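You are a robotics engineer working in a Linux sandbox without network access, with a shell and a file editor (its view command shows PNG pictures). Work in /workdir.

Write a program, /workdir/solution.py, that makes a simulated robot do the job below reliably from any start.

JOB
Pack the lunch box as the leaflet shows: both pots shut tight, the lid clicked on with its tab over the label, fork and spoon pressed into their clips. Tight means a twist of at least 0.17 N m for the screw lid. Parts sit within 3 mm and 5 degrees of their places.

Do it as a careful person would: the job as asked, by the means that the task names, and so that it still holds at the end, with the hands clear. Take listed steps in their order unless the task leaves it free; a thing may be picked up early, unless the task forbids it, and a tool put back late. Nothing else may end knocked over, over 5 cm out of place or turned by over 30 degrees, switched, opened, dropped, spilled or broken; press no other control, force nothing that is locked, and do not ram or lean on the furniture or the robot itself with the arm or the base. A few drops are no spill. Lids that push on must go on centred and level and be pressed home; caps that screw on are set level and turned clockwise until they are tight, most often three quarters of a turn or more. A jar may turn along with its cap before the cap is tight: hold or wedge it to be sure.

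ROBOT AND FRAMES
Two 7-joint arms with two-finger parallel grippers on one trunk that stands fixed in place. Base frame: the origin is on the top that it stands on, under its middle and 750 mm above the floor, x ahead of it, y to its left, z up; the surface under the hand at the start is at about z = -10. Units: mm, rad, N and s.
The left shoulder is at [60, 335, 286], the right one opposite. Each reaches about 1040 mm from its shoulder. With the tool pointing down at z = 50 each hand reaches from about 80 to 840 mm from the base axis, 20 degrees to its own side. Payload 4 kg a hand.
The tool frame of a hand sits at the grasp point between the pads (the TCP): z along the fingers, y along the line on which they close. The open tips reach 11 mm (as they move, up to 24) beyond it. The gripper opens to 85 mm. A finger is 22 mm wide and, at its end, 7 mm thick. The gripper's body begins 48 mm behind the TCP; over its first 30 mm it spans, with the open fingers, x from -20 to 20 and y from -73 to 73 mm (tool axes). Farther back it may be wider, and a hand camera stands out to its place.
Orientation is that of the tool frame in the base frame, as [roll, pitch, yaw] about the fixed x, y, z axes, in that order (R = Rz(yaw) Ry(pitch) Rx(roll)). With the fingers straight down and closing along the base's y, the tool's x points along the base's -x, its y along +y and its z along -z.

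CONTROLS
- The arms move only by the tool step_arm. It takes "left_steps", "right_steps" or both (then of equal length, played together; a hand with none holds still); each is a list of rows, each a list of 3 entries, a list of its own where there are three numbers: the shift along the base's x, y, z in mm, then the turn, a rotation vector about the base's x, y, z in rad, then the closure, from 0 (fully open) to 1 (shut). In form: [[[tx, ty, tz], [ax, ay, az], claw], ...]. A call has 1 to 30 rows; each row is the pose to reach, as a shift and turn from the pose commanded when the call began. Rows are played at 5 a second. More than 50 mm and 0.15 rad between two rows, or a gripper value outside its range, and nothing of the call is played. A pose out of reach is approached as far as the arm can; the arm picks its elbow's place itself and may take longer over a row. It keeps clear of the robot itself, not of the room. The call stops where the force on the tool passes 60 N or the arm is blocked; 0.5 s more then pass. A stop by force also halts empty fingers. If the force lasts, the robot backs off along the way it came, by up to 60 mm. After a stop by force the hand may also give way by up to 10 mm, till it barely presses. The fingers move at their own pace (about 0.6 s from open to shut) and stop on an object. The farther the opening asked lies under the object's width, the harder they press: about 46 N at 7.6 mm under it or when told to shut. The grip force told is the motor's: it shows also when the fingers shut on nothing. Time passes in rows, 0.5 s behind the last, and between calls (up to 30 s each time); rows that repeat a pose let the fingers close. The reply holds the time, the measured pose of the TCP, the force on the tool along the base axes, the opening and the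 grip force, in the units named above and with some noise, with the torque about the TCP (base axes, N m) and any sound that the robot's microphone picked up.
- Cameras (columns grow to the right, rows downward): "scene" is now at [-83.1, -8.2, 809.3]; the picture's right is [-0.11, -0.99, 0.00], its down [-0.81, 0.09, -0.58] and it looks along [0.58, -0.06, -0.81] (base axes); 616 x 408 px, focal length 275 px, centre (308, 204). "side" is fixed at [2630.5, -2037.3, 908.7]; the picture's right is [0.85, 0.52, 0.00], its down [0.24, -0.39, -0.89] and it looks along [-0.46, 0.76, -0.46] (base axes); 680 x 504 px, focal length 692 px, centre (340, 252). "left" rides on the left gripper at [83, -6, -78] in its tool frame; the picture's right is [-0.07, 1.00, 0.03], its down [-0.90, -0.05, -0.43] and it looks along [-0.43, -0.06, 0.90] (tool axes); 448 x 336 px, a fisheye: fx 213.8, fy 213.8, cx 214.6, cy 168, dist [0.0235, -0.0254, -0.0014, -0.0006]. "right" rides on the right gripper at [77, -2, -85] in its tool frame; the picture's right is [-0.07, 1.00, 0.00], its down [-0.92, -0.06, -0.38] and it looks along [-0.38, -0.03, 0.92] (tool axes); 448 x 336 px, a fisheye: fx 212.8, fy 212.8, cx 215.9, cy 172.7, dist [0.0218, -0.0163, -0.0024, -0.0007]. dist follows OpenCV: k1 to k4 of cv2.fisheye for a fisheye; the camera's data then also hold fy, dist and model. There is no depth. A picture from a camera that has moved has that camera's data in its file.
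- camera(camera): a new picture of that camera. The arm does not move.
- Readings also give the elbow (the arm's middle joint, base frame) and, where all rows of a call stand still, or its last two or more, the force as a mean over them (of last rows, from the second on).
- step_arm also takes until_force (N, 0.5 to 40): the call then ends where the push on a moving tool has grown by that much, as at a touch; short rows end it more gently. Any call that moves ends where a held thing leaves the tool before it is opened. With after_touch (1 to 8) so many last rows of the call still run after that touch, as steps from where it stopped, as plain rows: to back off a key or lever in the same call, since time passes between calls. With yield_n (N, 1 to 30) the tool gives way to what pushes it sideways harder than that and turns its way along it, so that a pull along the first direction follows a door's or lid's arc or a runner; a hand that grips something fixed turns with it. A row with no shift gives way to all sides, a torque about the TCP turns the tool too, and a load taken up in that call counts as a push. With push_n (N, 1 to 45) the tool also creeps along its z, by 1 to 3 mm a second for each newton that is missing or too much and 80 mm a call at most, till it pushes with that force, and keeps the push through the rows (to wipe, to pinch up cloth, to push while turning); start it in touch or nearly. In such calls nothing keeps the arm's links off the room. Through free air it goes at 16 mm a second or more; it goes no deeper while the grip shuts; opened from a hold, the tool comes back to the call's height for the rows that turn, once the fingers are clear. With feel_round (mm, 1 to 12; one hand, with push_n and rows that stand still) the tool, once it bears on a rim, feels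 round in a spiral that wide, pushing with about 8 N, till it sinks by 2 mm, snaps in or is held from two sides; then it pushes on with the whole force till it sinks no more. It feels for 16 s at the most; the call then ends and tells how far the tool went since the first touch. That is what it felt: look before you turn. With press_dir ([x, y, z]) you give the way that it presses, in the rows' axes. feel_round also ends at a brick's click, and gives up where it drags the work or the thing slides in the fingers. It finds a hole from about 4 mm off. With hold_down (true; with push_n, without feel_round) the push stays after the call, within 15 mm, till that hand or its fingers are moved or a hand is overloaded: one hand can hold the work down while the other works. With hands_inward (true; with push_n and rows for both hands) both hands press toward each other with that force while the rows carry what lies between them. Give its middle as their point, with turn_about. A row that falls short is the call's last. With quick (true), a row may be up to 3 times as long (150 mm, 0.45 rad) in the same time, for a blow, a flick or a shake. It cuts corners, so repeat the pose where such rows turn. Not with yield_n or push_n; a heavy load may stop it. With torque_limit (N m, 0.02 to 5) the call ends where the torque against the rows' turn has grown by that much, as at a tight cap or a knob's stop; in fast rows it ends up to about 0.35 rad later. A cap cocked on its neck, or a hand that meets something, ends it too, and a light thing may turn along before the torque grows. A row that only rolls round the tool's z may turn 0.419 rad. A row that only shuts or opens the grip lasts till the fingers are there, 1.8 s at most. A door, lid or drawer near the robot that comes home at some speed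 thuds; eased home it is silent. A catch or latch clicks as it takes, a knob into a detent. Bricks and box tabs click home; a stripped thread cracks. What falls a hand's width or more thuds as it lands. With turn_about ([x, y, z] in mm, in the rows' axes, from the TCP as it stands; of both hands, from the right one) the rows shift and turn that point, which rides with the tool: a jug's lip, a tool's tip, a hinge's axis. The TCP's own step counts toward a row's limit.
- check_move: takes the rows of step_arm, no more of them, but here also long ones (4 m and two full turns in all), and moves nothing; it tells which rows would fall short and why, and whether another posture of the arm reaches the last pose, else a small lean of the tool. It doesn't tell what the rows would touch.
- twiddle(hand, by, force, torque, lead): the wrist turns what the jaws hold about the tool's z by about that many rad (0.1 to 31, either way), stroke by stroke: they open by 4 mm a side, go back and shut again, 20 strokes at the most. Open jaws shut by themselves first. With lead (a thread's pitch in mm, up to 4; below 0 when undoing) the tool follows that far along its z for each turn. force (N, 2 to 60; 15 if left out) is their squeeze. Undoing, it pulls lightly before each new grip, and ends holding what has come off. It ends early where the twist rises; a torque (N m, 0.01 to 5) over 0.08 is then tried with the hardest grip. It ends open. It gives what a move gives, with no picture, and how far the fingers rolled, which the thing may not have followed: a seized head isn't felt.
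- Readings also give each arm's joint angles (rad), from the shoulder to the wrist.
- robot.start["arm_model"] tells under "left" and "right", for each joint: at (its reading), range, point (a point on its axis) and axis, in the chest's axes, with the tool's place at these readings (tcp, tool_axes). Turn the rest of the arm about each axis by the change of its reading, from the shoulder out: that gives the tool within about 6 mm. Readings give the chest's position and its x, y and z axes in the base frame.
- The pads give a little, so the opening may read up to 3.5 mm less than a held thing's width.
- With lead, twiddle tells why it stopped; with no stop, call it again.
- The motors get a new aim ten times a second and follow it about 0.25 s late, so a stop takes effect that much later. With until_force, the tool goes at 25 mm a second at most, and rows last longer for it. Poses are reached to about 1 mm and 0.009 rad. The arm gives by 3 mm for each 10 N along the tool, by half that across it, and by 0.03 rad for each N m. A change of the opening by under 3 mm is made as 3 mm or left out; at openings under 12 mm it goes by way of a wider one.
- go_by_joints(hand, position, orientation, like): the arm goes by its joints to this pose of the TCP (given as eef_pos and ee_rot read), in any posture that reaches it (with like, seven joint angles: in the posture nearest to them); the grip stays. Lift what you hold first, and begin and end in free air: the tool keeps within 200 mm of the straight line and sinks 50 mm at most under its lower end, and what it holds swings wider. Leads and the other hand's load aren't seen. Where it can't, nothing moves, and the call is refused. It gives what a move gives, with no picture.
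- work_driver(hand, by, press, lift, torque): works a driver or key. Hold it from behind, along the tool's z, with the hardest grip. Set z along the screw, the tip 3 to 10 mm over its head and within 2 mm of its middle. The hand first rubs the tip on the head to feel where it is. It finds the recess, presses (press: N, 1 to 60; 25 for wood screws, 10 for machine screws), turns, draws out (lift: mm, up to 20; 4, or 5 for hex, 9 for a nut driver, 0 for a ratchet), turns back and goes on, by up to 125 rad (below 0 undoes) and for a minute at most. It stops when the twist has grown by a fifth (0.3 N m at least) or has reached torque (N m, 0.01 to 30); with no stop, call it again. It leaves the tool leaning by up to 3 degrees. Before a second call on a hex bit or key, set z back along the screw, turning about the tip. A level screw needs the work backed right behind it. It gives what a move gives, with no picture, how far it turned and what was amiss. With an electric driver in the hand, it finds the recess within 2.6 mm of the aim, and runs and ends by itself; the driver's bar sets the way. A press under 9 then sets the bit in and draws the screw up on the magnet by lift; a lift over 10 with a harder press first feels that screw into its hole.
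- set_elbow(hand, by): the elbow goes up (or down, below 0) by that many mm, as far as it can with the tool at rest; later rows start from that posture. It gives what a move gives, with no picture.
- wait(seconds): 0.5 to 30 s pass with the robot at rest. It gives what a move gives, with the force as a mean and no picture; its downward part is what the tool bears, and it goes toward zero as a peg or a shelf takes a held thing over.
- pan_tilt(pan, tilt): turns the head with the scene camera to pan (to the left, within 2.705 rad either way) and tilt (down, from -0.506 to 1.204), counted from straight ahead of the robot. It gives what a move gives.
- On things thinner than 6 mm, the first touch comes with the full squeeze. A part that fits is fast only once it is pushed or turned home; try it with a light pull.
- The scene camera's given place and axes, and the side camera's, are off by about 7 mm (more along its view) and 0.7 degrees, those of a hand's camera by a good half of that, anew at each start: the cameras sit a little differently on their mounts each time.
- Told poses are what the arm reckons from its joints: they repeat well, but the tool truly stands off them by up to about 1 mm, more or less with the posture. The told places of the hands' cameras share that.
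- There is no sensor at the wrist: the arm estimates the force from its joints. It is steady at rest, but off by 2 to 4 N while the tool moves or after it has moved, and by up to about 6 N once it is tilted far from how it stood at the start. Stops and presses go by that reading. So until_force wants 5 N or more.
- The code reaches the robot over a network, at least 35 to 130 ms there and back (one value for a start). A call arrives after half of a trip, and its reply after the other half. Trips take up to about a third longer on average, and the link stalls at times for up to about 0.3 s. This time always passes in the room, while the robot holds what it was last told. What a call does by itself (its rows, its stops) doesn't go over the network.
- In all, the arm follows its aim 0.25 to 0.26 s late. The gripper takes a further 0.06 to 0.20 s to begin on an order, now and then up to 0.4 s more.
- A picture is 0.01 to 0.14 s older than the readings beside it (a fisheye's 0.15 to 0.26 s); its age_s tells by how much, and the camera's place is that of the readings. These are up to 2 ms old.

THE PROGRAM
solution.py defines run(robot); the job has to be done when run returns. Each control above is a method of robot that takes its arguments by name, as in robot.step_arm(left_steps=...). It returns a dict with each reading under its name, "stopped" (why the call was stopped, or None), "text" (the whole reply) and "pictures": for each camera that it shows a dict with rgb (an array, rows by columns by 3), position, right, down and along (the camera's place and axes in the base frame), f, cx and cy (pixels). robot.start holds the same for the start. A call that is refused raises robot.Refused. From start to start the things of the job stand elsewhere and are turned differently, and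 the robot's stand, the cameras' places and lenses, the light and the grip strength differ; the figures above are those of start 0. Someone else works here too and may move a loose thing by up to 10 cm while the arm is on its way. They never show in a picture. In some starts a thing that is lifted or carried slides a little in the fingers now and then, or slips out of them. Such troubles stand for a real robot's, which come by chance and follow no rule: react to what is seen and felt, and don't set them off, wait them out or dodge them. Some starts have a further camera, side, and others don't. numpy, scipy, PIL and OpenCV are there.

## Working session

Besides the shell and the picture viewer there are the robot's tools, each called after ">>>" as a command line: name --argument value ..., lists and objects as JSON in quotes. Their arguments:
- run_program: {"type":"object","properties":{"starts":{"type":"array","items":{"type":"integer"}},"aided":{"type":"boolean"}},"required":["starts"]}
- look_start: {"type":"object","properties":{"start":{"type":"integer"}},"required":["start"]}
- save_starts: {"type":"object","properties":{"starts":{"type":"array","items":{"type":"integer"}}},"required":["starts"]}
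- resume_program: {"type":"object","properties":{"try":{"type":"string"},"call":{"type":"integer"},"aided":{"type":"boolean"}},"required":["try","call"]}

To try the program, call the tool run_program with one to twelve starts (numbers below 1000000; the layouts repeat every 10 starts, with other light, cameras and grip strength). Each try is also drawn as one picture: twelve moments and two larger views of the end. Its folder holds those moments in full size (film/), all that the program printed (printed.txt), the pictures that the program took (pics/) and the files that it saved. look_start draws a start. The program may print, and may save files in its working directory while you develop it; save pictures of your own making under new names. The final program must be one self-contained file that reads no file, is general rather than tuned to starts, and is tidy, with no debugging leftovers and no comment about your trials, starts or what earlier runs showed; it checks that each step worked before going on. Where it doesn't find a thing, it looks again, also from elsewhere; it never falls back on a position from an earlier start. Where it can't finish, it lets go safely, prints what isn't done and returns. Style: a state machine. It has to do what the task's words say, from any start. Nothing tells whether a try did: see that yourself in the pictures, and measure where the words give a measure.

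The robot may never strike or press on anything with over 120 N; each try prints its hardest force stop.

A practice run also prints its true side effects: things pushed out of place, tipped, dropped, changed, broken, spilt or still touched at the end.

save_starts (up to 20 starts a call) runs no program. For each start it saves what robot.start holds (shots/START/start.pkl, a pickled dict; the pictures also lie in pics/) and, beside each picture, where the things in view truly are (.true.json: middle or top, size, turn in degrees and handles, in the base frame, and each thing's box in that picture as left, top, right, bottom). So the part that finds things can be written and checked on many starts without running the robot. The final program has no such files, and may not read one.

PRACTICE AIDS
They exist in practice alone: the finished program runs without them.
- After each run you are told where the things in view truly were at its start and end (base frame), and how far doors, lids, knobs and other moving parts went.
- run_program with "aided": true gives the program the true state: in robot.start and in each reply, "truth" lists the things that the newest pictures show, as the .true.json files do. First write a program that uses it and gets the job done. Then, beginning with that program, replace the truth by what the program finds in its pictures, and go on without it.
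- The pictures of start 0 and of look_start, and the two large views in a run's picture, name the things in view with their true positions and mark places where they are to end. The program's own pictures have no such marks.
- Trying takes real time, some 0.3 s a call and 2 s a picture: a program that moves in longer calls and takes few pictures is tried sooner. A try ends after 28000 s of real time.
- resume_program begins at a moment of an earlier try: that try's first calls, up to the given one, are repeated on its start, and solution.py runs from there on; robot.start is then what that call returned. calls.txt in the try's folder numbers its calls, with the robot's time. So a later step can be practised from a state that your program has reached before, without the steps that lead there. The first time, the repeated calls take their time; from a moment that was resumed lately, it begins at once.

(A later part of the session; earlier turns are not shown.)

```bash
cd /workdir && cat src/f_bench.py src/g_stray.py
```

```text
# ---------------------------------------------------------------------------
# What is known of the board and the things on it
# ---------------------------------------------------------------------------

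class Relief:
    """The heights of the obstacles about a place, each widened by several margins."""

    CELL, SIZE = 0.5, 640
    MARGINS = {0: 6.0, 1: 2.0, 3: 2.0, 6: 0.7, 10: 0.2}  # with the cost of each mm by which one is entered

    def __init__(self, middle, ground, bodies):
        self.middle = middle[:2]
        heights = np.full((self.SIZE, self.SIZE), ground + 1.5, np.float32)
        for corners in sorted(bodies, key=lambda corners: corners[:, 2].max()):
            cv2.fillConvexPoly(heights, cv2.convexHull(self.cells(corners)), corners[:, 2].max())
        self.layers = np.dstack([
            cv2.dilate(heights, cv2.getStructuringElement(cv2.MORPH_ELLIPSE, (int(2 * m / self.CELL) + 1,) * 2))
            for m in self.MARGINS])

    def cells(self, points):
        return np.int32(np.round((points[:, :2] - self.middle) / self.CELL + self.SIZE / 2))

    def overlaps(self, T, gaps):
        """For each margin, how much higher the hand would have to be at these openings."""
        points = apply(T, np.vstack([skin(round(gap)) for gap in gaps]))
        columns, rows = self.cells(points).clip(0, self.SIZE - 1).T
        return (self.layers[rows, columns] - points[:, 2:]).max(0).clip(0)

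    def crowding(self, T, gaps):
        return self.overlaps(T, gaps).clip(0, 30) @ list(self.MARGINS.values())


class Bench:
    SEEN = 0.42  # the least merit of a fit at which a thing counts as seen

    def __init__(self):
        self.parts = leaflet()
        self.lid = next(part for part in self.parts if part.kind == "box lid")
        self.box, self.scale = None, 1.02
        self.rear = None  # the leaflet leans back from behind this y of the box's first place
        self.first_place = None

    @property
    def ground(self):
        return self.box[2, 3]

    @property
    def cruise(self):
        """The height of the TCP at which an empty hand clears everything."""
        return self.ground + 112

    @property
    def skyline(self):
        """The height of the highest thing on the board."""
        return self.ground + (72 if self.lid.packed else RIM) * self.scale

    def beside(self, left, height):
        """A place over the box's long axis, so far to the robot's left."""
        return apply(self.box, (left * np.sign(self.box[1, 0]), 0, height))

    def bodies(self, kind, T):
        return [(colour, apply(T, corners * self.scale)) for colour, corners in SHAPES[kind]]

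    def solids(self, kind, T):
        return [corners for _, corners in self.bodies(kind, T)]

    def rider(self, part):
        """The part that sits on this one, if any."""
        return next((other for other in self.parts if other.packed and other.base is part), None)

    def goal(self, part):
        base = self.box if part.base is None else part.base.pose
        return base @ level(part.place * self.scale, part.yaw)

    def error(self, part):
        """The step from where the part is to the nearest of its goals that look alike."""
        goal, period = self.goal(part), part.how.period
        turn = wrap(yaw_of(goal) - yaw_of(part.pose), period) if period else 0
        return np.r_[(goal - part.pose)[:2, 3], 0, 0, 0, turn]

    def is_off(self, part):
        """Whether a packed part is worth correcting; less so once that has been tried."""
        if "divider" in part.kind:
            return abs(self.error(part)[:3] @ part.pose[:3, 1]) > 1.8 + 0.35 * part.corrections
        if "lid" in part.kind or part.fast or (self.lid.packed and part.base is not self.lid):
            return False
        error = self.error(part) + (self.error(part.base) if part.kind == "quiche" else 0)
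        allowed = min((1.5 if part.how.drag else 2.2) + 0.35 * part.corrections + 0.4 * bool(self.rider(part)), 3)
        return norm(error[:2]) > allowed or abs(np.degrees(error[5])) > 1.6 * allowed

    def in_sight(self, part):
        rider = self.rider(part)
        covered = part.base is not self.lid if self.lid.packed else rider and rider.fastening
        return part.packed and not covered

    def forget(self, part):
        while self.rider(part):
            self.forget(self.rider(part))
        part.pose, part.packed, part.fast = None, False, False

    def move_box(self, box):
        for part in self.parts:
            if part.packed:
                part.pose = box @ inverse(self.box) @ part.pose
        self.box = box

    def move_part(self, part, T):
        """A lid takes along what it sits on."""
        if part.packed and part is self.lid:
            self.move_box(T @ inverse(part.pose) @ self.box)
        elif part.packed and "lid" in part.kind:
            part.base.pose = level(np.r_[T[:2, 3], part.base.pose[2, 3]])
        part.pose = T

    def lies_on(self, kind, T, place):
        outline = cv2.convexHull(np.float32(np.vstack(self.solids(kind, T))[:, :2]))
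        return cv2.pointPolygonTest(outline, (float(place[0]), float(place[1])), True) > -3

    def over_box(self, T):
        return self.lies_on("box", self.box, T[:3, 3])

    def walls(self):
        """The walls of the box as (pose, corners); y is across each."""
        walls = []
        for k, (half, out) in enumerate(((BOX_X, BOX_Y), (BOX_Y, BOX_X)) * 2):
            T = self.box @ level((0, 0, 0), k * PI / 2) @ pose((0, out * self.scale, 0))
            walls.append((T, apply(T, block((-half, half), (-WALL, 0), (0, RIM)) * self.scale)))
        return walls

    def screens(self, view, T):
        """The walls and dividers that stand between the camera and a part."""
        dividers = [(part.pose, self.solids(part.kind, part.pose)[0])
                    for part in self.parts if part.packed and "divider" in part.kind]
        between = []
        for wall, corners in self.walls() + dividers:
            eye, part = apply(inverse(wall), [view.eye, T[:3, 3]])[:, 1]
            if eye * part < 0 and abs(part) > 8 and T[2, 3] < corners[:, 2].max() - 15:
                between.append(corners)
        return between

    def mirrors(self, view):
        """The walls whose outside is seen at so flat an angle that it takes the colour of the board."""
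        eyes = [(apply(inverse(wall), view.eye), wall, corners) for wall, corners in self.walls()]
        return [np.vstack([corners, corners + 8 * wall[:3, 1]])
                for eye, wall, corners in eyes if 0.01 < eye[1] / eye[2] < 0.25]

    def relief(self, T, without):
        """What a hand may meet near T, apart from one part and what that sits on."""
        bodies = [corners for _, corners in self.walls()]
        bodies += [apply(self.first_place, block((-260, 260), (self.rear + z / 2, self.rear + 200), (z + 20,)))
                   for z in range(0, 260, 20)]
        for part in self.parts:
            if part.pose is not None and part is not without and part is not without.base:
                bodies += self.solids(part.kind, part.pose)
        return Relief(T[:3, 3], self.ground, bodies)

    def mark_leaflet(self):
        corners = np.vstack([c for part in self.parts for c in self.solids(part.kind, part.pose)])
        self.first_place, self.rear = self.box, apply(inverse(self.box), corners)[:, 1].max() + 12

    # Measuring

    def calibrate(self, views, with_scale):
        """Fits the box at its known height and the way a camera really sits on its hand.
        Gives the box's pose, the scale and the camera's error."""
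        def build(x, view):
            shift = view.camera @ inverse(view.told @ pose(x[4:7], x[7:]))
            return [("teal", apply(shift @ self.box @ level((*x[:2], 0), x[2]), SHAPES["box"][0][1] * x[3]))]

        fit = Fit(build, [0, 0, 0, self.scale, 0, 0, 0, 0, 0, 0],
                  [10, 10, 0.1, 0.03 * with_scale, 3, 3, 5, 0.006, 0.006, 0.006],
                  views, (14, 10, 6, 3, 2, 2), self.mirrors)
        if fit.merit < 0.55:
            raise Trouble("a camera's views of the box do not agree")
        return self.box @ level((*fit.x[:2], 0), fit.x[2]), fit.x[3], pose(fit.x[4:7], fit.x[7:])

    def refine(self, kind, T, views, hidden=(), leeway=5.0):
        """The merit and the pose of a thing that lies near T."""
        turn = 0.016 * leeway * bool(HANDLING[kind].period)
        lift, pitch = (3, 0.05) if kind in ("fork", "spoon") and not self.over_box(T) else (0, 0)
        fit = Fit(lambda x, view: self.bodies(kind, T @ pose(x[:3], x[3:])), np.zeros(6),
                  (leeway, leeway, lift, 0, pitch, turn), views, (8, 4, 2, 2),
                  lambda view: list(hidden) + (self.mirrors(view) if kind == "box" else self.screens(view, T)))
        return fit.merit, T @ pose(fit.x[:3], fit.x[3:])

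    def guesses(self, kind, views, frame, spans, count):
        return search(self.bodies(kind, np.eye(4)), HANDLING[kind].period, views, frame, spans, count)

    def candidates(self, kind, views, frame, spans, count, hidden=()):
        """The (rank, pose) at which the thing may lie, within the spans along a level frame."""
        found = []
        for score, T in self.guesses(kind, views, frame, spans, count):
            steep = sorted(views, key=lambda view: -view.sight(T[:3, 3]))[:4]
            for turn in (0, PI / 2) if kind == "ice pack" else (0,):
                if score > 0.12:
                    merit, fitted = self.refine(kind, T @ level((0, 0, 0), turn), steep, hidden)
                    found += [(merit + score, fitted)] * int(merit > self.SEEN)
        return sorted(found, key=first_item, reverse=True)

    def find_near(self, kind, T, views, span, hidden=()):
        """The pose of a thing within the span about T, turned as little as may be; or None."""
        period = HANDLING[kind].period
        for _, found in self.candidates(kind, views, level(T[:3, 3], yaw_of(T)), (span, span), 2, hidden):
            turn = yaw_of(found) - yaw_of(T)
            return found @ level((0, 0, 0), (wrap(turn, period) if period else 0) - turn)
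        return None

    def track(self, kind, T, views, span, hidden=()):
        """The pose of a thing that should still lie at T, or else within the span; or None.
        A single view says little along some directions, so it has to show a shift clearly."""
        merit, found = self.refine(kind, T, views, hidden)
        if len(views) == 1:
            steady = self.refine(kind, T, views, hidden, 0.25)
            merit, found = steady if steady[0] > max(merit - 0.15, 0.6) else (merit, found)
        return found if merit > 0.6 else self.find_near(kind, T, views, span, hidden)

    def track_box(self, views, hidden=()):
        kind, T = ("box lid", self.lid.pose) if self.lid.packed else ("box", self.box)
        found = self.track(kind, T, views, 120, hidden)
        if found is None:
            raise Trouble("the box is not where it was")
        self.move_box(found @ inverse(T) @ self.box)

    def track_part(self, part, views, hidden=()):
        """Measures a packed part anew; tells whether it is there."""
        rider = self.rider(part)
        hidden = list(hidden) + (self.solids(rider.kind, rider.pose) if rider else [])
        found = part.pose if part is self.lid else self.track(part.kind, part.pose, views, 15, hidden)
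        if found is not None:
            self.move_part(part, found)
        return found is not None

    def in_hand(self, kind, held, first, now):
        """The pose of a part in the tool frame, from how it has slid between two views; None if it is gone."""
        def fit(view):
            return Fit(lambda x, view: self.bodies(kind, view.tcp @ pose(x[:3], x[3:]) @ held),
                       np.zeros(6), (3, 1, 3, 0, 0.05, 0.01), [view], (12, 6, 3, 2, 2))

        before, after = fit(first), fit(now)
        if now.gap < first.gap - 2.2 or (now.squeeze < 0.8 and after.merit < 0.4 and after.tint < 0.5):
            return None
        across = np.r_[np.cross(unit(held[:3, 3] - apply(inverse(now.tcp), now.eye)), (0, 1, 0)), 0, 0, 0]
        slide = min(across @ after.x, across @ (after.x - before.x), key=abs)
        if "divider" in kind or after.merit < 0.65 or abs(slide) < (1.5 if before.merit > 0.65 else 4):
            return held
        if kind in ("box lid", "fork", "spoon"):  # only these show how they lean
            return pose(after.x[:3], after.x[3:]) @ held
        return raised(held, slide / across[2])

    def take_stock(self, views):
        """Gives each part that has no place the best candidate that is not something else."""
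        kinds = [part.kind for part in self.parts if part.pose is None]
        found = [(rank, kind, T) for kind in sorted(set(kinds)) for rank, T in self.candidates(
            kind, views, raised(self.box, 6 * (kind in ("fork", "spoon"))), (470, 260),
            3 * kinds.count(kind) if HANDLING[kind].period else 7)]
        for _, kind, T in sorted(found, key=first_item, reverse=True):
            part = next((part for part in self.parts if part.kind == kind and part.pose is None), None)
            taken = self.over_box(T) or any(self.lies_on(other.kind, other.pose, T[:3, 3])
                                            for other in self.parts if other.pose is not None)
            if part and not taken:
                part.pose = T


# ---------------------------------------------------------------------------
# Finding a part that has fallen and may lie in any way
# ---------------------------------------------------------------------------

def notches(xs, zs):
    return block(xs, (0,), zs), ((0, 1, 0), (0, -1, 0))


# Where the outline does not tell top from bottom: points on fine details, and the sides that show them.
DETAILS = {"long divider": notches((-35, 35), (24, 28, 32)), "short divider": notches((0,), (6, 10, 14)),
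           "screw lid": (turned((20, 0)), (-UP,)), "snap lid": (turned((20, 0)), (-UP,)),
           "clementine": (turned((1.5, 38)), (UP,)), "ice pack": (turned((4, 24.6)), (UP,))}


def middle_of(kind):
    corners = np.vstack([corners for _, corners in SHAPES[kind]])
    return (corners.min(0) + corners.max(0)) / 2


@lru_cache(maxsize=None)
def patches(kind):
    """For each colour, points all over the part about its middle, with normals as long as their
    share of the surface. Further colours show from above only."""
    random, main, result = np.random.default_rng(0), SHAPES[kind][0][0], {}
    for colour in dict(SHAPES[kind]):
        hulls = [ConvexHull(corners, qhull_options="QJ") for c, corners in SHAPES[kind] if c == colour]
        faces = np.vstack([hull.points[hull.simplices] for hull in hulls])
        normals = np.vstack([hull.equations[:, :3] for hull in hulls])
        areas = norm(np.cross(faces[:, 1] - faces[:, 0], faces[:, 2] - faces[:, 0]))
        run = np.cumsum(areas * ((normals[:, 2] > 0.5) | (colour == main)))
        count, weight = (120, 4) if colour == main else (12, 0.3)
        k = np.searchsorted(run, (np.arange(count) + 0.5) / count * run[-1])
        points = np.einsum("nk,nkj->nj", random.dirichlet((1, 1, 1), count), faces[k])
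        result.setdefault(colour or "white", (points - middle_of(kind), normals[k] * weight / count))
    return result


class Hunt:
    """The signs of a part in some views, without those that known things account for."""

    def __init__(self, bench, kind, views):
        self.bench, self.kind, self.views = bench, kind, views
        self.origin = pose(-middle_of(kind) * bench.scale)
        known = [corners for part in bench.parts if part.pose is not None and (bench.in_sight(part) or not part.packed)
                 for corners in bench.solids(part.kind, part.pose)]
        known += bench.solids("box", bench.box) * (kind == "box lid")
        self.signs = {}
        for view in views:
            covers = [view.cover([corners], 2) * view.clear > 0 for corners in known]
            for colour in patches(kind):
                mask, free = view.mask(colour), view.clear.copy()
                for cover in covers:
                    free[cover] *= mask[cover].sum() < 0.4 * cover.sum()
                around = cv2.blur(mask * free, (101, 101)) / (cv2.blur(free, (101, 101)) + 0.01)
                self.signs[view, colour] = (mask - np.maximum(around, 0.3)) * free

    def spots(self):
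        """The places on the board, likeliest first, at which the part's colour shows from all sides."""
        bench, colour, total, seen = self.bench, next(iter(patches(self.kind))), 0, 0.5
        axes = np.arange(0, 80, 6), np.arange(-260, bench.rear + 30, 5), np.arange(-480, 481, 5)
        grid = apply(bench.first_place, np.stack(np.meshgrid(*axes, indexing="ij")[::-1], -1))
        flat = grid.reshape(-1, len(axes[2]), 3)
        for view in self.views:
            weight = view.sight(flat)
            total, seen = total + weight * sample(self.signs[view, colour], view.project(flat)), seen + weight
        score = gaussian_filter((total / seen).clip(0).reshape(grid.shape[:3]) ** 2, 2)
        for _ in range(3):
            place = grid.reshape(-1, 3)[score.argmax()]
            score[norm((grid - place)[..., :2]) < 70] = 0
            yield place

    def scores(self, places, turns):
        total = 0
        for colour, (points, normals) in patches(self.kind).items():
            world = places[:, None] + self.bench.scale * points @ turns.transpose(0, 2, 1)
            for view in self.views:
                facing = (np.einsum("mi,mij->mj", unit(view.eye - places), turns) @ normals.T).clip(0)
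                total = total + (facing * sample(self.signs[view, colour], view.project(world))).sum(1)
        return total / len(self.views)

    def guesses(self, place, random):
        """Poses of the part's middle: many at random, of which ever fewer are improved ever more finely."""
        size = norm(next(iter(patches(self.kind).values()))[0]).max()
        places = place + random.normal(0, 10 + size / 4, (1536, 3)) * (1, 1, 0.6)
        turns = Rotation.from_quat(random.normal(size=(1536, 4))).as_matrix()
        scores = self.scores(places, turns)
        for count, step in ((256, 8), (128, 6), (64, 4), (32, 3), (16, 2), (8, 1)):
            best = np.argsort(-scores)[:count]
            places, turns, scores = places[best], turns[best], scores[best]
            for _ in range(int(200 / np.sqrt(count))):
                shifted = places + random.normal(0, step, (count, 3))
                tipped = turns @ Rotation.from_rotvec(random.normal(0, step, (count, 3)) / (20, size, size)).as_matrix()
                tried = self.scores(shifted, tipped)
                better = tried > scores
                places[better], turns[better], scores[better] = shifted[better], tipped[better], tried[better]
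        return [pose(place, Rotation.from_matrix(turn).as_rotvec()) for place, turn in zip(places, turns)]

    def refine(self, T):
        def build(x, view):
            moved = T @ pose(x[:3], x[3:])
            bodies = self.bench.bodies(self.kind, moved @ self.origin)
            main, from_above = bodies[0][0], unit(view.eye - T[:3, 3]) @ T[:3, 2] > 0.6
            return [((colour or "white") if colour == main or (main and from_above) else None, corners)
                    for colour, corners in bodies]

        fit = Fit(build, np.zeros(6), (5, 5, 5, 0.2, 0.2, 0.2), self.views, (8, 5, 3, 2),
                  lambda view: self.bench.screens(view, T))
        T = T @ pose(fit.x[:3], fit.x[3:])
        return fit.merit + self.scores(T[None, :3, 3], T[None, :3, :3])[0], T

    def detail(self, T):
        """How clearly the fine details show where they would be; 0 if no view could see them."""
        points, sides = DETAILS[self.kind]
        points, shown = apply(T @ self.origin, points * self.bench.scale), []
        for view in self.views:
            pixels = view.project(points)[None]
            free = sample(view.clear * (1 - view.cover(self.bench.screens(view, T), 3)), pixels) > 0.9
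            if (np.array(sides) @ T[:3, :3].T @ unit(view.eye - points.mean(0))).max() > 0.3 and free.mean() > 0.3:
                plain = cv2.medianBlur(np.uint8(view.rgb * 200), 13) / np.float32(200)
                fine = norm(cv2.GaussianBlur(np.log(view.rgb + 0.1) - np.log(plain + 0.1), (0, 0), 0.8))
                shown.append(sample(cv2.dilate(fine, np.ones((3, 3))), pixels)[free].mean() - 0.0)
        return np.median(shown or 0)

    def near(self, place, random):
        """The rank and the pose of the part, if it lies near the place."""
        guesses = self.guesses(place, random)[:3]
        rank, T = max(map(self.refine, guesses), key=first_item)
        flipped = [T @ pose(turn=turn) for turn in ((PI, 0, 0), (0, PI, 0), (0, 0, PI))]
        if self.kind in DETAILS:
            T = max(T, flipped[0], key=lambda T: self.detail(T) + 0.01 * T[2, 2])
        else:
            rank, T = max([(rank, T), *map(self.refine, flipped)], key=first_item)
        return rank, T @ self.origin
```

```bash
cd /workdir && cat src/b_view.py src/c_kinds.py && cat exp/log.py exp/drops.py && cat tmp/x2.py tmp/rings.py
```

```text
# ---------------------------------------------------------------------------
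# Pictures
# ---------------------------------------------------------------------------

# Middle and half width of the hue in degrees; the saturations from doubtful to sure.
HUES = {"teal": (173, 36, 0.20, 0.36), "yellow": (49, 19, 0.36, 0.58), "green": (88, 25, 0.27, 0.45),
        "orange": (25, 15, 0.42, 0.62), "pink": (336, 30, 0.22, 0.38), "red": (359, 21, 0.35, 0.52),
        "blue": (218, 22, 0.26, 0.42), "ice": (208, 22, 0.14, 0.30), "purple": (276, 28, 0.14, 0.30),
        "crust": (44, 22, 0.20, 0.55)}


class View:
    """A picture with its camera. `camera` maps (right, down, along) to the base frame."""

    def __init__(self, picture, mount_error=np.eye(4), balance=1.0):
        self.rgb = np.float32(picture["rgb"] / 255 * balance)
        self.tints = self.rgb - 0.9 * cv2.cvtColor(self.rgb, cv2.COLOR_RGB2GRAY)[..., None]
        self.told = pose(picture["position"])
        axes = np.array([picture["right"], picture["down"], picture["along"]], float).T
        self.told[:3, :3] = Rotation.from_matrix(axes).as_matrix()
        self.camera = self.told @ mount_error
        self.focal = np.array([picture["f"], picture.get("fy", picture["f"])], float)
        self.centre = np.array([picture["cx"], picture["cy"]], float) - 0.5
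        self.dist = picture["dist"] if picture.get("model") == "fisheye" else None
        lit = (cv2.blur(self.rgb.max(2), (3, 3)) > 0.035).astype(np.uint8)
        lit = cv2.morphologyEx(lit, cv2.MORPH_CLOSE, np.ones((15, 15), np.uint8))
        self.clear = self.lit = cv2.erode(lit, np.ones((7, 7), np.uint8)).astype(np.float32)
        self.hsv = cv2.split(cv2.cvtColor(cv2.GaussianBlur(self.rgb, (0, 0), 0.6), cv2.COLOR_RGB2HSV))
        hue, saturation, _ = self.hsv
        self.shades = np.intp(hue / 10) * (saturation > 0.15) * 6 + np.intp(saturation * 5.9)
        self.blown = picture["rgb"].max(2) > 248
        self.masks = {}

    @property
    def eye(self):
        return self.camera[:3, 3]

    def project(self, points):
        c = (np.asarray(points, float) - self.eye) @ self.camera[:3, :3]
        if self.dist is None:
            return self.centre + self.focal * c[..., :2] / np.maximum(c[..., 2:], 1)
        r = np.hypot(c[..., 0], c[..., 1]) + 1e-9
        angle = np.minimum(np.arctan2(r, c[..., 2]), 1.45)
        bent = angle * np.polyval([*self.dist[::-1], 1], angle * angle)
        return self.centre + self.focal * c[..., :2] * (bent / r)[..., None]

    def sight(self, points):
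        """How well places are seen, from 0 to 1: best from straight above."""
        points = np.array(points, ndmin=3)
        return np.squeeze(sample(self.clear, self.project(points)) * unit(self.eye - points)[..., 2] ** 4)

    def mask(self, colour):
        """How much each pixel looks like the colour, from 0 to 1."""
        if colour not in self.masks:
            hue, saturation, value = self.hsv
            if colour == "white":
                m = ramp(np.log(value + 0.01) - 3 * saturation, -2, -0.3)
            elif colour == "dark":
                m = ramp(saturation, 0.55, 0.4) * ramp(value, 0.55, 0.25)
            else:
                middle, half, doubtful, sure = HUES[colour]
                glare = ramp(value, 0.8, 0.95)
                m = (ramp(abs(wrap(hue - middle, 360)) - 6 * glare, half + 4, half - 4)
                     * ramp(saturation / (1 - 0.4 * glare), doubtful, sure) * ramp(value, 0.06, 0.14))
            self.masks[colour] = m.astype(np.float32)
        return self.masks[colour]

    def outline(self, corners, spacing=2.5):
        """Points on the outline of a convex body: two corners each and the share of the second."""
        rays = corners - self.eye
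        ahead = unit(unit(rays).mean(0))
        across = unit(np.cross(ahead, self.camera[:3, 1] + 0.01 * self.camera[:3, 0]))
        flat = rays @ np.c_[across, np.cross(ahead, across)] / np.maximum(rays @ ahead, 1)[:, None]
        i = cv2.convexHull(np.float32(flat * 200), returnPoints=False)[:, 0]
        j = np.roll(i, -1)
        run = np.r_[0, np.cumsum(norm(unit(rays[i]) - unit(rays[j])) * self.focal[0] + 1e-9)]
        at = np.arange(min(spacing, run[-1]) / 2, run[-1], spacing)
        k = np.searchsorted(run, at) - 1
        t = (at - run[k]) / (run[k + 1] - run[k])
        near, far = norm(rays[i[k]]), norm(rays[j[k]])
        return i[k], j[k], (t * near / (t * near + (1 - t) * far))[:, None]

    def cover(self, bodies, margin=0):
        """The pixels that these convex bodies cover."""
        covered = np.zeros(self.clear.shape, np.uint8)
        for corners in bodies:
            i, j, t = self.outline(corners)
            line = self.project(corners[i] * (1 - t) + corners[j] * t)
            cv2.fillPoly(covered, [np.int32(np.round(line * 8))], 1, shift=3)
        kernel = np.ones((2 * abs(margin) + 1,) * 2, np.uint8)
        return (cv2.dilate if margin > 0 else cv2.erode)(covered, kernel)

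    def likeness(self, colour, corners, clear):
        """How much each pixel looks like a body: by its usual colour, and by the shades that lie
        inside its outline rather than around it. Also gives how much of the inside has the colour."""
        inside, rim, wide = (self.cover([corners], margin) * clear > 0.5 for margin in (-2, 2, 14))
        own, other = (np.bincount(self.shades[area], minlength=37 * 6) / (area.sum() + 20)
                      for area in (inside, wide & ~rim))
        learnt = np.float32((own + 0.001) / (own + other + 0.002))[self.shades]
        if colour == "white":
            learnt += 5 * np.log(self.hsv[2] + 0.05)
        return self.mask(colour) + learnt, np.maximum(self.mask(colour), 0.3 * self.blown)[inside]


def sample(image, pixels):
    pixels = np.float32(pixels)
    return cv2.remap(image, pixels[..., 0], pixels[..., 1], cv2.INTER_LINEAR)


def find_edges(image, clear, likeness, pixels, normals, reach):
    """Where the likeness ends along each outward normal: offsets in pixels, found, visible."""
    s = np.arange(-reach - 4, reach + 4.1, 0.5)
    line = pixels[:, None] + s[None, :, None] * normals[:, None]
    side = (normals[:, ::-1] * (0.9, -0.9))[:, None]
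    rgb = sum(sample(image, line + k * side) for k in (-1, 0, 1)) / 3
    mask = sum(sample(likeness, line + k * side) for k in (-1, 0, 1)) / 3
    free = sample(clear, line) > 0.99
    k = np.arange(8, len(s) - 8)
    fall = sum(mask[:, k - d] - mask[:, k + d] for d in (2, 3, 4, 5)) / 4
    slope = norm(rgb[:, k + 1] - rgb[:, k - 1])
    score = fall * np.sqrt(slope) * np.exp(-0.5 * (s[k] / reach) ** 2)
    score *= free[:, k - 4] & free[:, k] & free[:, k + 4]
    best = score.argmax(1)
    rows = np.arange(len(pixels))
    around = rgb[rows[:, None], k[best][:, None] + np.arange(-4, 5)]
    change = unit(around[:, 6:].mean(1) - around[:, :3].mean(1))
    weight = np.maximum(((around[:, 2:] - around[:, :-2]) * change[:, None]).sum(2), 0) ** 2 + 1e-12
    offset = s[k[best]] + weight @ np.arange(-1.5, 1.6, 0.5) / weight.sum(1)
    found = (fall[rows, best] > 0.25) & (slope[rows, best] > 0.02) & (score[rows, best] > 0)
    return offset, found, free[:, len(s) // 2]


class Fit:
    """Parameters of a shape, fitted so that its outlines lie on the edges in some views.

    build(x, view) gives the shape as (colour, corners) of convex bodies; those without a colour
    are clear. The bodies from hidden(view) hide it. `leeway` is how far each parameter is expected
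    to be off; 0 keeps it fixed. `tint` is the share of the inside that has the right colour; `merit`
    that of the visible outline that has an edge at its place, and less where the tint is low."""

    def __init__(self, build, start, leeway, views, reaches, hidden=lambda view: []):
        self.build, self.views, self.x = build, views, np.array(start, float)
        start, leeway = self.x.copy(), np.array(leeway, float)
        steps = np.diag(leeway)[leeway > 0]
        clear = [view.clear * (1 - view.cover(hidden(view))) for view in views]
        u = np.zeros(len(steps))
        self.merit = self.tint = 0.0
        for reach in reaches:
            self.pair_up(views, clear, reach)
            if sum(len(p[2]) for p in self.pairs) < 8:
                return
            slopes = np.array([(self.misses(self.x + 0.01 * d) - self.misses(self.x)) / 0.01
                               for d in steps]).T
            miss, before = self.misses(self.x), u
            for scale in np.geomspace(reach, max(reach / 5, 0.45), 8):
                weight = 1 / (1 + ((miss + slopes @ (u - before)) / scale) ** 2) ** 1.5
                normal = slopes.T @ (slopes * weight[:, None]) + np.eye(len(u))
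                u = np.linalg.solve(normal, slopes.T @ (weight * (slopes @ before - miss)))
            self.x = start + u @ steps
        support = (abs(self.misses(self.x)) < 1.1).sum() / max(self.visible, 20)
        self.tint = np.mean(self.tints + [0.5] * 5)
        self.merit = support * ramp(self.tint, 0.03, 0.3)

    def pair_up(self, views, clear, reach):
        self.pairs, self.tints, self.visible = [], [], 0
        for view, free in zip(views, clear):
            bodies = self.build(self.x, view)
            for n, (colour, corners) in enumerate(bodies):
                if colour is None:
                    continue
                i, j, t = view.outline(corners)
                points = corners[i] * (1 - t) + corners[j] * t
                pixels = view.project(points)
                along = unit(view.project(points + 0.1 * unit(corners[j] - corners[i])) - pixels)
                normals = along[:, ::-1] * (1, -1)
                others = [b for m, (c, b) in enumerate(bodies) if m != n and c == colour]
                own = free * (1 - view.cover(others)) if others else free
                likeness, tints = view.likeness(colour, corners, own)
                self.tints.extend(tints)
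                image = view.tints if colour in HUES else view.rgb
                offset, ok, visible = find_edges(image, own, likeness, pixels, normals, reach)
                edges = pixels + offset[:, None] * normals
                self.pairs.append((view, n, i[ok], j[ok], t[ok], edges[ok], normals[ok]))
                self.visible += visible.sum()

    def misses(self, x):
        bodies = {view: self.build(x, view) for view in self.views}
        out = []
        for view, n, i, j, t, edges, normals in self.pairs:
            corners = bodies[view][n][1]
            pixels = view.project(corners[i] * (1 - t) + corners[j] * t)
            out.append(((pixels - edges) * normals).sum(1))
        return np.concatenate(out)


# ---------------------------------------------------------------------------
# The parts of the set, as coloured convex bodies at scale 1; the scale is measured.
# Each origin lies on the part's underside. The box's x points to the right of
# someone who faces the label.
# ---------------------------------------------------------------------------

def prism(half_x, half_y, radius, *heights):
    return np.vstack([rounded(half_x, half_y, radius, z) for z in heights])


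def ellipse(middle, half_x, half_y, z):
    return turned((1, z)) * (half_x, half_y, 1) + (middle, 0, 0)


RIM, FLOOR, WALL = 51.0, 3.8, 2.3
BOX_X, BOX_Y = 107.9, 74.8
PITCH = 4.0  # of the screw lid's thread
POT = turned((19.3, 0), (22.1, 24), (20.2, 35))
HANDLE = block((-38, 43), (-5.5, 5.5), (0, 8))
SHAPES = {
    "box": [("teal", prism(BOX_X, BOX_Y, 8, FLOOR, RIM))],
    "long divider": [("yellow", block((-104.5, 104.5), (-1.4, 1.4), (0, 38)))],
    "short divider": [("green", block((-71.5, 71.5), (-1.4, 1.4), (0, 38)))],
    "raisin pot": [("orange", POT), ("dark", turned((18.5, 35)))],
    "dip pot": [(None, POT), ("white", turned((20, 35)))],
    "screw lid": [("red", turned((24, 0), (24, 11.2)))],
    "snap lid": [("blue", turned((23.5, 0), (24, 11.3)))],
    "baking cup": [("pink", turned((19.5, 0), (26.7, 21.3)))],
    "quiche": [("crust", turned((18, 0), (23.5, 22), (23.5, 25.2)))],
    "clementine": [("orange", turned(*[(25 * np.sin(a) ** 0.23, 19 * (1 - np.cos(a)))
                                      for a in np.linspace(0.2, PI - 0.2, 11)]))],
    "ice pack": [("ice", np.vstack([prism(25.3, 25.3, 5.5, 3.5, 20.9),
                                    prism(21.8, 21.8, 2, 0, 24.4)]))]
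    + [("white", apply(level((0, 0, 24.6), k * PI / 3), block((-14, 14), (-1.2, 1.2), (0,))))
       for k in range(3)],
    "box lid": [("teal", prism(110.5, 77.2, 10, 0, 11)),
                ("white", block((-37.3, 37.3), (-6.5, 6.5), (12, 27.4)))]
    + [(colour, block((x - 4.2, x + 4.2), (y - 9, y + 9), (12, 22)))
       for colour, y in (("yellow", -44), ("purple", 44)) for x in (-47.3, 0)],
    "fork": [("yellow", HANDLE),
             ("yellow", np.vstack([block((43,), (-5.5, 5.5), (5, 8)),
                                   block((52,), (-10.4, 10.4), (5, 8)),
                                   block((82,), (-9, 9), (6, 8))]))],
    "spoon": [("purple", HANDLE),
              ("purple", np.vstack([ellipse(61.5, 19.7, 14.1, 8), ellipse(61.5, 13, 9, 3)]))],
}


# period: the turn after which the part looks the same; 0 if it is round.
# width: across the fingers; held: their opening on it; shut: the first and the last opening to ask
# for a hold; loose: the one to let it go; tips: their height over its underside; offsets: where
# along it to take it.
# entry: how far it goes into its seat; push: the force in N for that, 0 if it is only set down.
# top, spread: where the tips press on it and their opening then; drag: whether it may be dragged;
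# inside: the opening at which the fingers fill it.
Handling = namedtuple("Handling", "period width held shut loose tips offsets entry push top spread drag inside",
                      defaults=(0, 0, False, 0))
HANDLING = {
    "box": Handling(PI, 0, 0, (), 0, 0, (), 0, 0),
    "long divider": Handling(PI, 3, 2, (0, 0), 14, 20, (12, -12, 55, -55), 47, 10, 38),
    "short divider": Handling(PI, 3, 2, (0, 0), 14, 20, (19, -19, 48, -48), 47, 10, 38),
    "raisin pot": Handling(0, 44, 44, (43, 40), 48.5, 18, (0,), 0, 0, 34.7, 30, True),
    "dip pot": Handling(0, 44, 44, (43.3, 40), 48.5, 18, (0,), 0, 0, 34.7, 30, True),
    "screw lid": Handling(0, 48, 47, (41, 41), 53, 3.5, (0,), 9, 7, 11, 28, True),
    "snap lid": Handling(0, 48, 47, (41, 41), 53, 3.5, (0,), 9, 12, 11, 28, True),
    "baking cup": Handling(0, 53, 37, (37, 37), 47, 6, (0,), 0, 0, 2, 0, True, 19),
    "quiche": Handling(0, 47, 44, (44, 42.5), 49, 18, (0,), 0, 0),
    "clementine": Handling(0, 50, 48, (47.3, 45), 52, 16, (0,), 0, 0),
    "ice pack": Handling(PI, 51, 51, (47.5, 47.5), 55, 16, (0,), 0, 0, 24.4, 24, True),
    "box lid": Handling(2 * PI, 13, 12, (0, 0), 28, 14, (0,), 8, 10, 27.4),
    "fork": Handling(2 * PI, 11, 10, (0, 0), 20, 1, (0,), 6, 8, 8),
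    "spoon": Handling(2 * PI, 11, 10, (0, 0), 20, 1, (0,), 6, 8, 8),
}


class Part:
    """A part with its place on its base, which is another part or else the box."""

    def __init__(self, kind, place, yaw=0.0, base=None, fastening=None, proud=0.0):
        self.kind, self.how = kind, HANDLING[kind]
        self.place, self.yaw, self.base = np.array(place, float), yaw, base
        self.fastening, self.proud = fastening, proud  # proud: its height until it is fastened
        self.pose = None  # in the base frame
        self.packed = self.fast = False
        self.tries = self.corrections = 0
        self.snaps = 0  # how many had been heard when it was set on its seat


def leaflet():
    """The parts in the order and at the places that the leaflet shows."""
    left, right, front, back = -70.5, 70.5, -36.5, 36.5
    dividers = [Part("long divider", (0, 0, FLOOR), fastening="slot", proud=7)]
    dividers += [Part("short divider", (x, 0, FLOOR), PI / 2, fastening="slot", proud=7) for x in (-35, 35)]
    pots = [Part("raisin pot", (left, front, FLOOR)), Part("dip pot", (left, back, FLOOR))]
    caps = [Part("screw lid", (0, 0, 26.2), base=pots[0], fastening="screw", proud=6),
            Part("snap lid", (0, 0, 26), base=pots[1], fastening="snap", proud=5.5)]
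    cups = [Part("baking cup", (0, y, FLOOR)) for y in (front, back)]
    quiches = [Part("quiche", (0, 0, 2.6), base=cup) for cup in cups]
    sides = [Part("ice pack", (right, front, FLOOR)), Part("clementine", (right, back, FLOOR))]
    lid = Part("box lid", (0, 0, 43.5), fastening="snap", proud=1.5)
    cutlery = [Part(kind, (-23.5, y, 15.9), base=lid, fastening="snap", proud=1.5)
               for kind, y in (("fork", -44), ("spoon", 44))]
    return dividers + pots + caps + cups + quiches + sides + [lid] + cutlery


def grain(image):
    """The edges of an image as two channels that hold their strength and doubled direction."""
    slope = cv2.Sobel(image, cv2.CV_32F, 1, 0) + 1j * cv2.Sobel(image, cv2.CV_32F, 0, 1)
    doubled = np.atleast_3d(slope ** 2).sum(2)
    return np.dstack([doubled.real, doubled.imag])


def top_view(views, colour, grid, heights):
    """Three channels over a level grid: where the colour shows at two heights, and the edges at
    the upper one. Steep views count most."""
    total, seen = 0, 0.01
    for view in views:
        low, high = (view.project(grid + z * UP) for z in heights)
        weight = sample(view.clear, low) * sample(view.clear, high) * unit(view.eye - grid)[..., 2] ** 4
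        mask = np.minimum(sample(view.mask(colour), low), sample(view.mask(colour), high))
        edges = grain(np.log(sample(view.rgb, high) + 0.1))
        total = total + weight[..., None] * np.dstack([mask, edges / (norm(edges)[..., None] + 1)])
        seen = seen + weight[..., None]
    return np.float32(total / seen)


def search(shape, period, views, frame, spans, count):
    """The best (score, pose) at which the shape may stand, within the spans along a level frame."""
    radius = max(norm(corners[:, :2]).max() for _, corners in shape)
    cell = 5.0 if radius > 120 else 2.5
    yaws = np.arange(0, period, 1.6 * cell / radius) if period else [0]
    half, middle = int(radius / cell) + 5, np.intp(np.array(spans) / cell)
    xs, ys = np.meshgrid(*(np.arange(-n - half, n + half + 1) * cell for n in middle))
    scores = np.zeros((len(yaws), *(2 * middle[::-1] + 1)), np.float32)
    colours = [colour for colour in dict(shape) if colour]
    for colour in colours:
        bodies = [corners for c, corners in shape if c == colour]
        z = np.vstack(bodies)[:, 2]
        layer = top_view(views, colour, apply(frame, np.dstack([xs, ys, 0 * xs])),
                         z.min() + np.ptp(z) * np.array([0.3, 0.92]))
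        for score, yaw in zip(scores, yaws):
            inside = np.zeros((2 * half + 1,) * 2, np.uint8)
            for corners in bodies:
                flat = apply(level((0, 0, 0), yaw), corners)[:, :2] / cell + half
                cv2.fillConvexPoly(inside, cv2.convexHull(np.int32(np.round(flat * 8))), 1, shift=3)
            away = cv2.distanceTransform(1 - inside, cv2.DIST_L2, 3)
            ring, edges = (away > 1.2) & (away < 4.4), grain(np.float32(inside))
            pattern = np.dstack([inside / inside.sum() - ring / ring.sum(), edges / norm(edges).sum()])
            score += cv2.matchTemplate(layer, np.float32(pattern), cv2.TM_CCORR) / (2 * len(colours))
    best, found = scores.max(0), []
    for _ in range(count):
        row, column = np.unravel_index(best.argmax(), best.shape)
        place = np.r_[((column, row) - middle) * cell, 0]
        found.append((float(best[row, column]), frame @ level(place, yaws[scores[:, row, column].argmax()])))
        cv2.circle(best, (int(column), int(row)), 15, -1, -1)
    return found


import pickle, zlib, time as _time, traceback
np.set_printoptions(precision=2,suppress=True,linewidth=200)
NAME={'mini quiche':'quiche','lunch box lid':'box lid','lunch fork':'fork','lunch spoon':'spoon'}
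LOG=[];CALLS=[];TRACE=[];P=[None];LAST=[None]
def note(*a): TRACE.append('%4d %6.1f '%(len(CALLS),P[0].link.readings['time'])+' '.join(str(x) for x in a))
_print=print
def print(*a): _print('[%d]'%len(CALLS),*a);note('>>>',*a)
_call=Link.call
def call(self,control,**a):
    r=_call(self,control,**a);R=self.readings;pk=P[0];s=pk.hand.side
    if control=='step_arm': s='left' if 'left_steps' in a else 'right'
    if control=='camera' and a['camera']!='scene': s=a['camera']
    h=[h for h in pk.hands if h.side==s][0]
    extra=[l for l in r.get('text','').split('\n') if not l.startswith(('left','right','time','chest','head','stopped'))] if control!='camera' else []
    CALLS.append(dict(control=control,side=s,t=R['time'],tcp=h.tcp,F=h.read('ft_force'),T=h.read('wrist_torque'),gap=h.gap,ff=h.read('finger_force'),q=h.read('joint angles'),stopped=r.get('stopped'),extra=extra,opts={k:v for k,v in a.items() if 'steps' not in k},last=a.get(s+'_steps',[None])[-1],n=len(a.get(s+'_steps',[]))))
    if (r.get('stopped') and 'until' not in str(a.keys())) or any('heard' in e for e in extra): note('   !',(r.get('stopped') or '')[:110],' '.join(extra)[:120])
    if control=='camera' and a['camera']!='scene':
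        pic=dict(r['pictures'][s]);pic['rgb']=None;b=pk.bench
        LAST[0]=r.get('truth')
        LOG.append(dict(n=len(CALLS),side=s,pic=pic,truth=r.get('truth'),gap=h.gap,ff=h.squeeze,tcp=h.tcp,M=h.mount_error,bal=h.balance,box=b.box,scale=b.scale,held=pk.held,state=pk.state,part=b.parts.index(pk.part) if pk.part else None,parts=[(p.pose,p.packed,p.fast) for p in b.parts]))
    return r
Link.call=call
def truepose(t,sc):
    k=NAME.get(t['name'],t['name'])
    T=level(t['centre'],np.radians(t['yaw']))
    V=np.vstack([c for _,c in SHAPES[k]]);mid=(V.min(0)+V.max(0))/2
    if k=='box lid': mid[1]=-4.3
    return T@pose(-mid*sc)
def versus(kind,T,frame):
    c=[t for t in LAST[0] or [] if NAME.get(t['name'],t['name'])==kind]
    if not c or T is None: return ''
    t=min(c,key=lambda t:norm(T[:3,3]-t['centre']));Q=truepose(t,P[0].bench.scale);per=HANDLING[kind].period
    return 'true-est %s yaw %.1f tilt %s'%((frame[:3,:3].T@(Q-T)[:3,3]).round(1),np.degrees(wrap(yaw_of(Q)-yaw_of(T),per)) if per else 0,t.get('tilt'))
_fit=Fit.__init__;FITS=[]
def fit(self,*a,**k): _fit(self,*a,**k);FITS.append((self.merit,self.x))
Fit.__init__=fit
_ih=Bench.in_hand
def in_hand(self,kind,held,first,now,*a):
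    n=len(FITS);r=_ih(self,kind,held,first,now,*a);note('   in hand'+' SLID'*(r is not held),*['%.2f %s'%(m,(x*(1,1,1,57,57,57)).round(1)) for m,x in FITS[n:]],versus(kind,now.tcp@held,now.tcp),'gap',P[0].hand.gap);return r
Bench.in_hand=in_hand
_ex=Packer.excess
def excess(self): r=_ex(self);note('   excess %.2f push %.1f'%(r,self.hand.push),self.hand.read('wrist_torque'));return r
Packer.excess=excess
def wrapstate(name):
    f=getattr(Packer,name)
    def g(self):
        self.state=name;n=len(FITS);r=f(self);b=self.bench;p=self.part;h=self.hand
        m='m '+' '.join('%d'%(100*m) for m,_ in FITS[n:n+13]) if len(FITS)>n else ''
        if name=='choose': note('==',r.name,p and p.kind)
        elif name=='calibrate': note(name,m,b.box[:3,3],b.scale,[(difference(np.eye(4),h.mount_error)*LEVERS,h.balance) for h in self.hands])
        elif name=='check': note(name,h.side,m,' '.join('%s%s'%(q.kind[:3],(b.box[:3,:3].T@b.error(q)[:3])[:2].round(1)) +('%.1f'%np.degrees(b.error(q)[5]) if q.how.period else '') for q in b.parts if q.packed and (q is p or q is p.base or norm(b.error(q)[:2])>1.2)),versus(p.kind,p.pose,b.box))
        elif name in('locate','grasp'): note(name,h.side,m,versus(p.kind,p.pose,h.tcp),'gap',h.gap,h.read('finger_force'),'w %.1f'%h.winding(h.tcp))
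        elif name=='seat': note(name,'->',r.name,'d',difference(self.target,h.tcp)[:3],'push %.1f'%h.push,'w %.1f'%h.winding(h.tcp),'yaw %.0f'%np.degrees(wrap(yaw_of(h.tcp)-yaw_of(b.box))))
        elif name=='take_stock': note(name,[(q.kind,versus(q.kind,q.pose,b.box)) for q in b.parts if q is p])
        elif name!='release': note(name,h.side,m)
        return r
    setattr(Packer,name,g)
for st in State:
    if st is not State.END: wrapstate(st.name.lower())
_lower=Hand.lower
def lower(self,goal,*a):
    r=_lower(self,goal,*a)
    if P[0].state=='seat' and r and P[0].part.how.push: note('   met at %.1f'%(self.tcp[2,3]-P[0].target[2,3]),(inverse(P[0].target)@goal)[:2,3].round(1))
    return r
Hand.lower=lower
_touch=Hand.touch
def touch(self,g):
    r=_touch(self,g)
    if P[0].state in('calibrate','find_label'): note('   touch',self.side,'%.2f'%r)
    return r
Hand.touch=touch
Packer.MOST_TROUBLES=6;Packer.MOST_TRIES=7;Packer.MOST_LOOKS=2
def run(robot):
    P[0]=pk=Packer(robot);pk.state=''
    try: pk.run()
    except Exception: note(traceback.format_exc());print(traceback.format_exc().splitlines()[-1])
    finally:
        pickle.dump(dict(log=LOG,calls=CALLS,start=robot.start.get('truth')),open('log.pkl','wb'));open('trace.txt','w').write('\n'.join(TRACE)+'\n')

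def choose(self):
    b=self.bench;rng=np.random.default_rng(int(abs(b.box[0,3])*1000))
    first=3
    if not all(p.fast for p in b.parts[:first]): return _choose(self)
    for k in ([0,1,2,3,4,13,14,15] if first==0 else [5,6,7,8,9,10,11,12,14,15]):
        self.part=p=b.parts[k]
        if p.base: p.place=p.place+p.base.place;p.base=None
        try:
            if self.locate() is not State.GRASP: continue
            if self.grasp() is not State.CARRY: continue
            h=self.hand;self.state='drop'
            height=b.skyline+10+h.tcp[2,3]-(h.tcp@self.held)[2,3]+(15 if k>12 else 0)
            over=at_height(self.best_target(h,inverse(self.held),b.relief(b.goal(p),p))[1],height)
            h.go(at_height(h.tcp,height),pace=14)
            poses=h.path([over],30);o=h.tcp;n=max(1,int(len(poses)*rng.uniform(.25,.95)))
            rows=[[list(map(float,s[:3])),list(map(float,s[3:])),float(1-(h.asked if i<n else min(self.openings()[0]+14,85))/85)] for i,s in enumerate([difference(o,T) for T in poses[:n]+[poses[n-1]]*3])]
            self.link.call('step_arm',**{h.side+'_steps':rows});self.held=None;h.asked=85
            at=h.tcp[:3,3].copy();h.go(at_height(h.tcp,b.ground+150));self.state='ring'
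            for t in np.array([2.3,.8,-.8,-2.3])*(1 if h.winding(h.tcp)>0 else -1):
                h.go(h.above(np.r_[at[:2],b.ground+135],t));h.look()
            c=[t for t in LAST[0] if NAME.get(t['name'],t['name'])==p.kind]
            if c:
                t=min(c,key=lambda t:norm(at-t['centre']));note('@',p.kind,apply(inverse(b.box),at).round(),apply(inverse(b.box),t['centre']).round(),t['tilt'])
            p.pose=None
        except Trouble as t:
            note('@',t);self.held=None;self.hand.set_gap(60);self.hand.go(at_height(self.hand.tcp,b.ground+150))
    return State.FINISH
_choose=Packer.choose
Packer.choose=choose
import os;os.environ['OMP_NUM_THREADS']='1';os.environ['OPENBLAS_NUM_THREADS']='1'
exec(open('/workdir/tmp/rings.py').read())
cv2.setNumThreads(0)
from multiprocessing import Pool
CASES=sorted(rings(ALL),key=lambda r:r[4].kind)
def job(n):
    name,R,i,b,p,t=CASES[n];p.pose=None;b.first_place=b.box;b.rear=200
    V=[R.view(j) for j in range(i,i+4)];t0=time.time();H=Hunt(b,p.kind,V);rng=np.random.default_rng(n+int(os.environ.get('SEED',0)))
    rank,T=H.near(np.array(t['centre'])+rng.normal(0,7,3),rng);C=T@inverse(H.origin)
    s='%d %s r%.2f e%.1f %d/%d'%(n,p.kind[:5],rank,norm(C[:3,3]-t['centre']),np.degrees(tilt_of(T)),t['tilt'])
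    if p.kind in DETAILS: s+=' d%.2f/%.2f'%(H.detail(C),H.detail(C@pose(turn=(PI,0,0))))
    if abs(np.degrees(tilt_of(T))-t['tilt'])>8 or norm(C[:3,3]-t['centre'])>6: s+=' BAD'
    v=max(V,key=lambda v:v.sight(t['centre']));im=draw(v,b.bodies(p.kind,T),size=200);cv2.putText(im,str(n),(2,12),0,.45,(255,255,255))
    return s,im,time.time()-t0
with Pool(2) as pool: O=pool.map(job,[int(a) for a in sys.argv[1:]] or range(len(CASES)),1)
print(' | '.join(o[0] for o in O),np.mean([o[2] for o in O]));mont([o[1] for o in O if 'BAD' in o[0] or len(O)<19] or [O[0][1]],6)
exec(open('/workdir/tmp/rl.py').read())
def rings(names):
    for name in names:
        R=Run(name);L=R.log
        for i,l in enumerate(L):
            if l['state']=='ring' and L[i-1]['state']!='ring':
                b=R.bench(i);p=b.parts[l['part']];t=None
                for j in range(i,i+4): t=R.true(j,p.kind,l['tcp'][:3,3]) or t
                if t: yield name,R,i,b,p,t
ALL=sorted(os.path.basename(f) for f in glob.glob('/workdir/runs/02[34]_*'))
```

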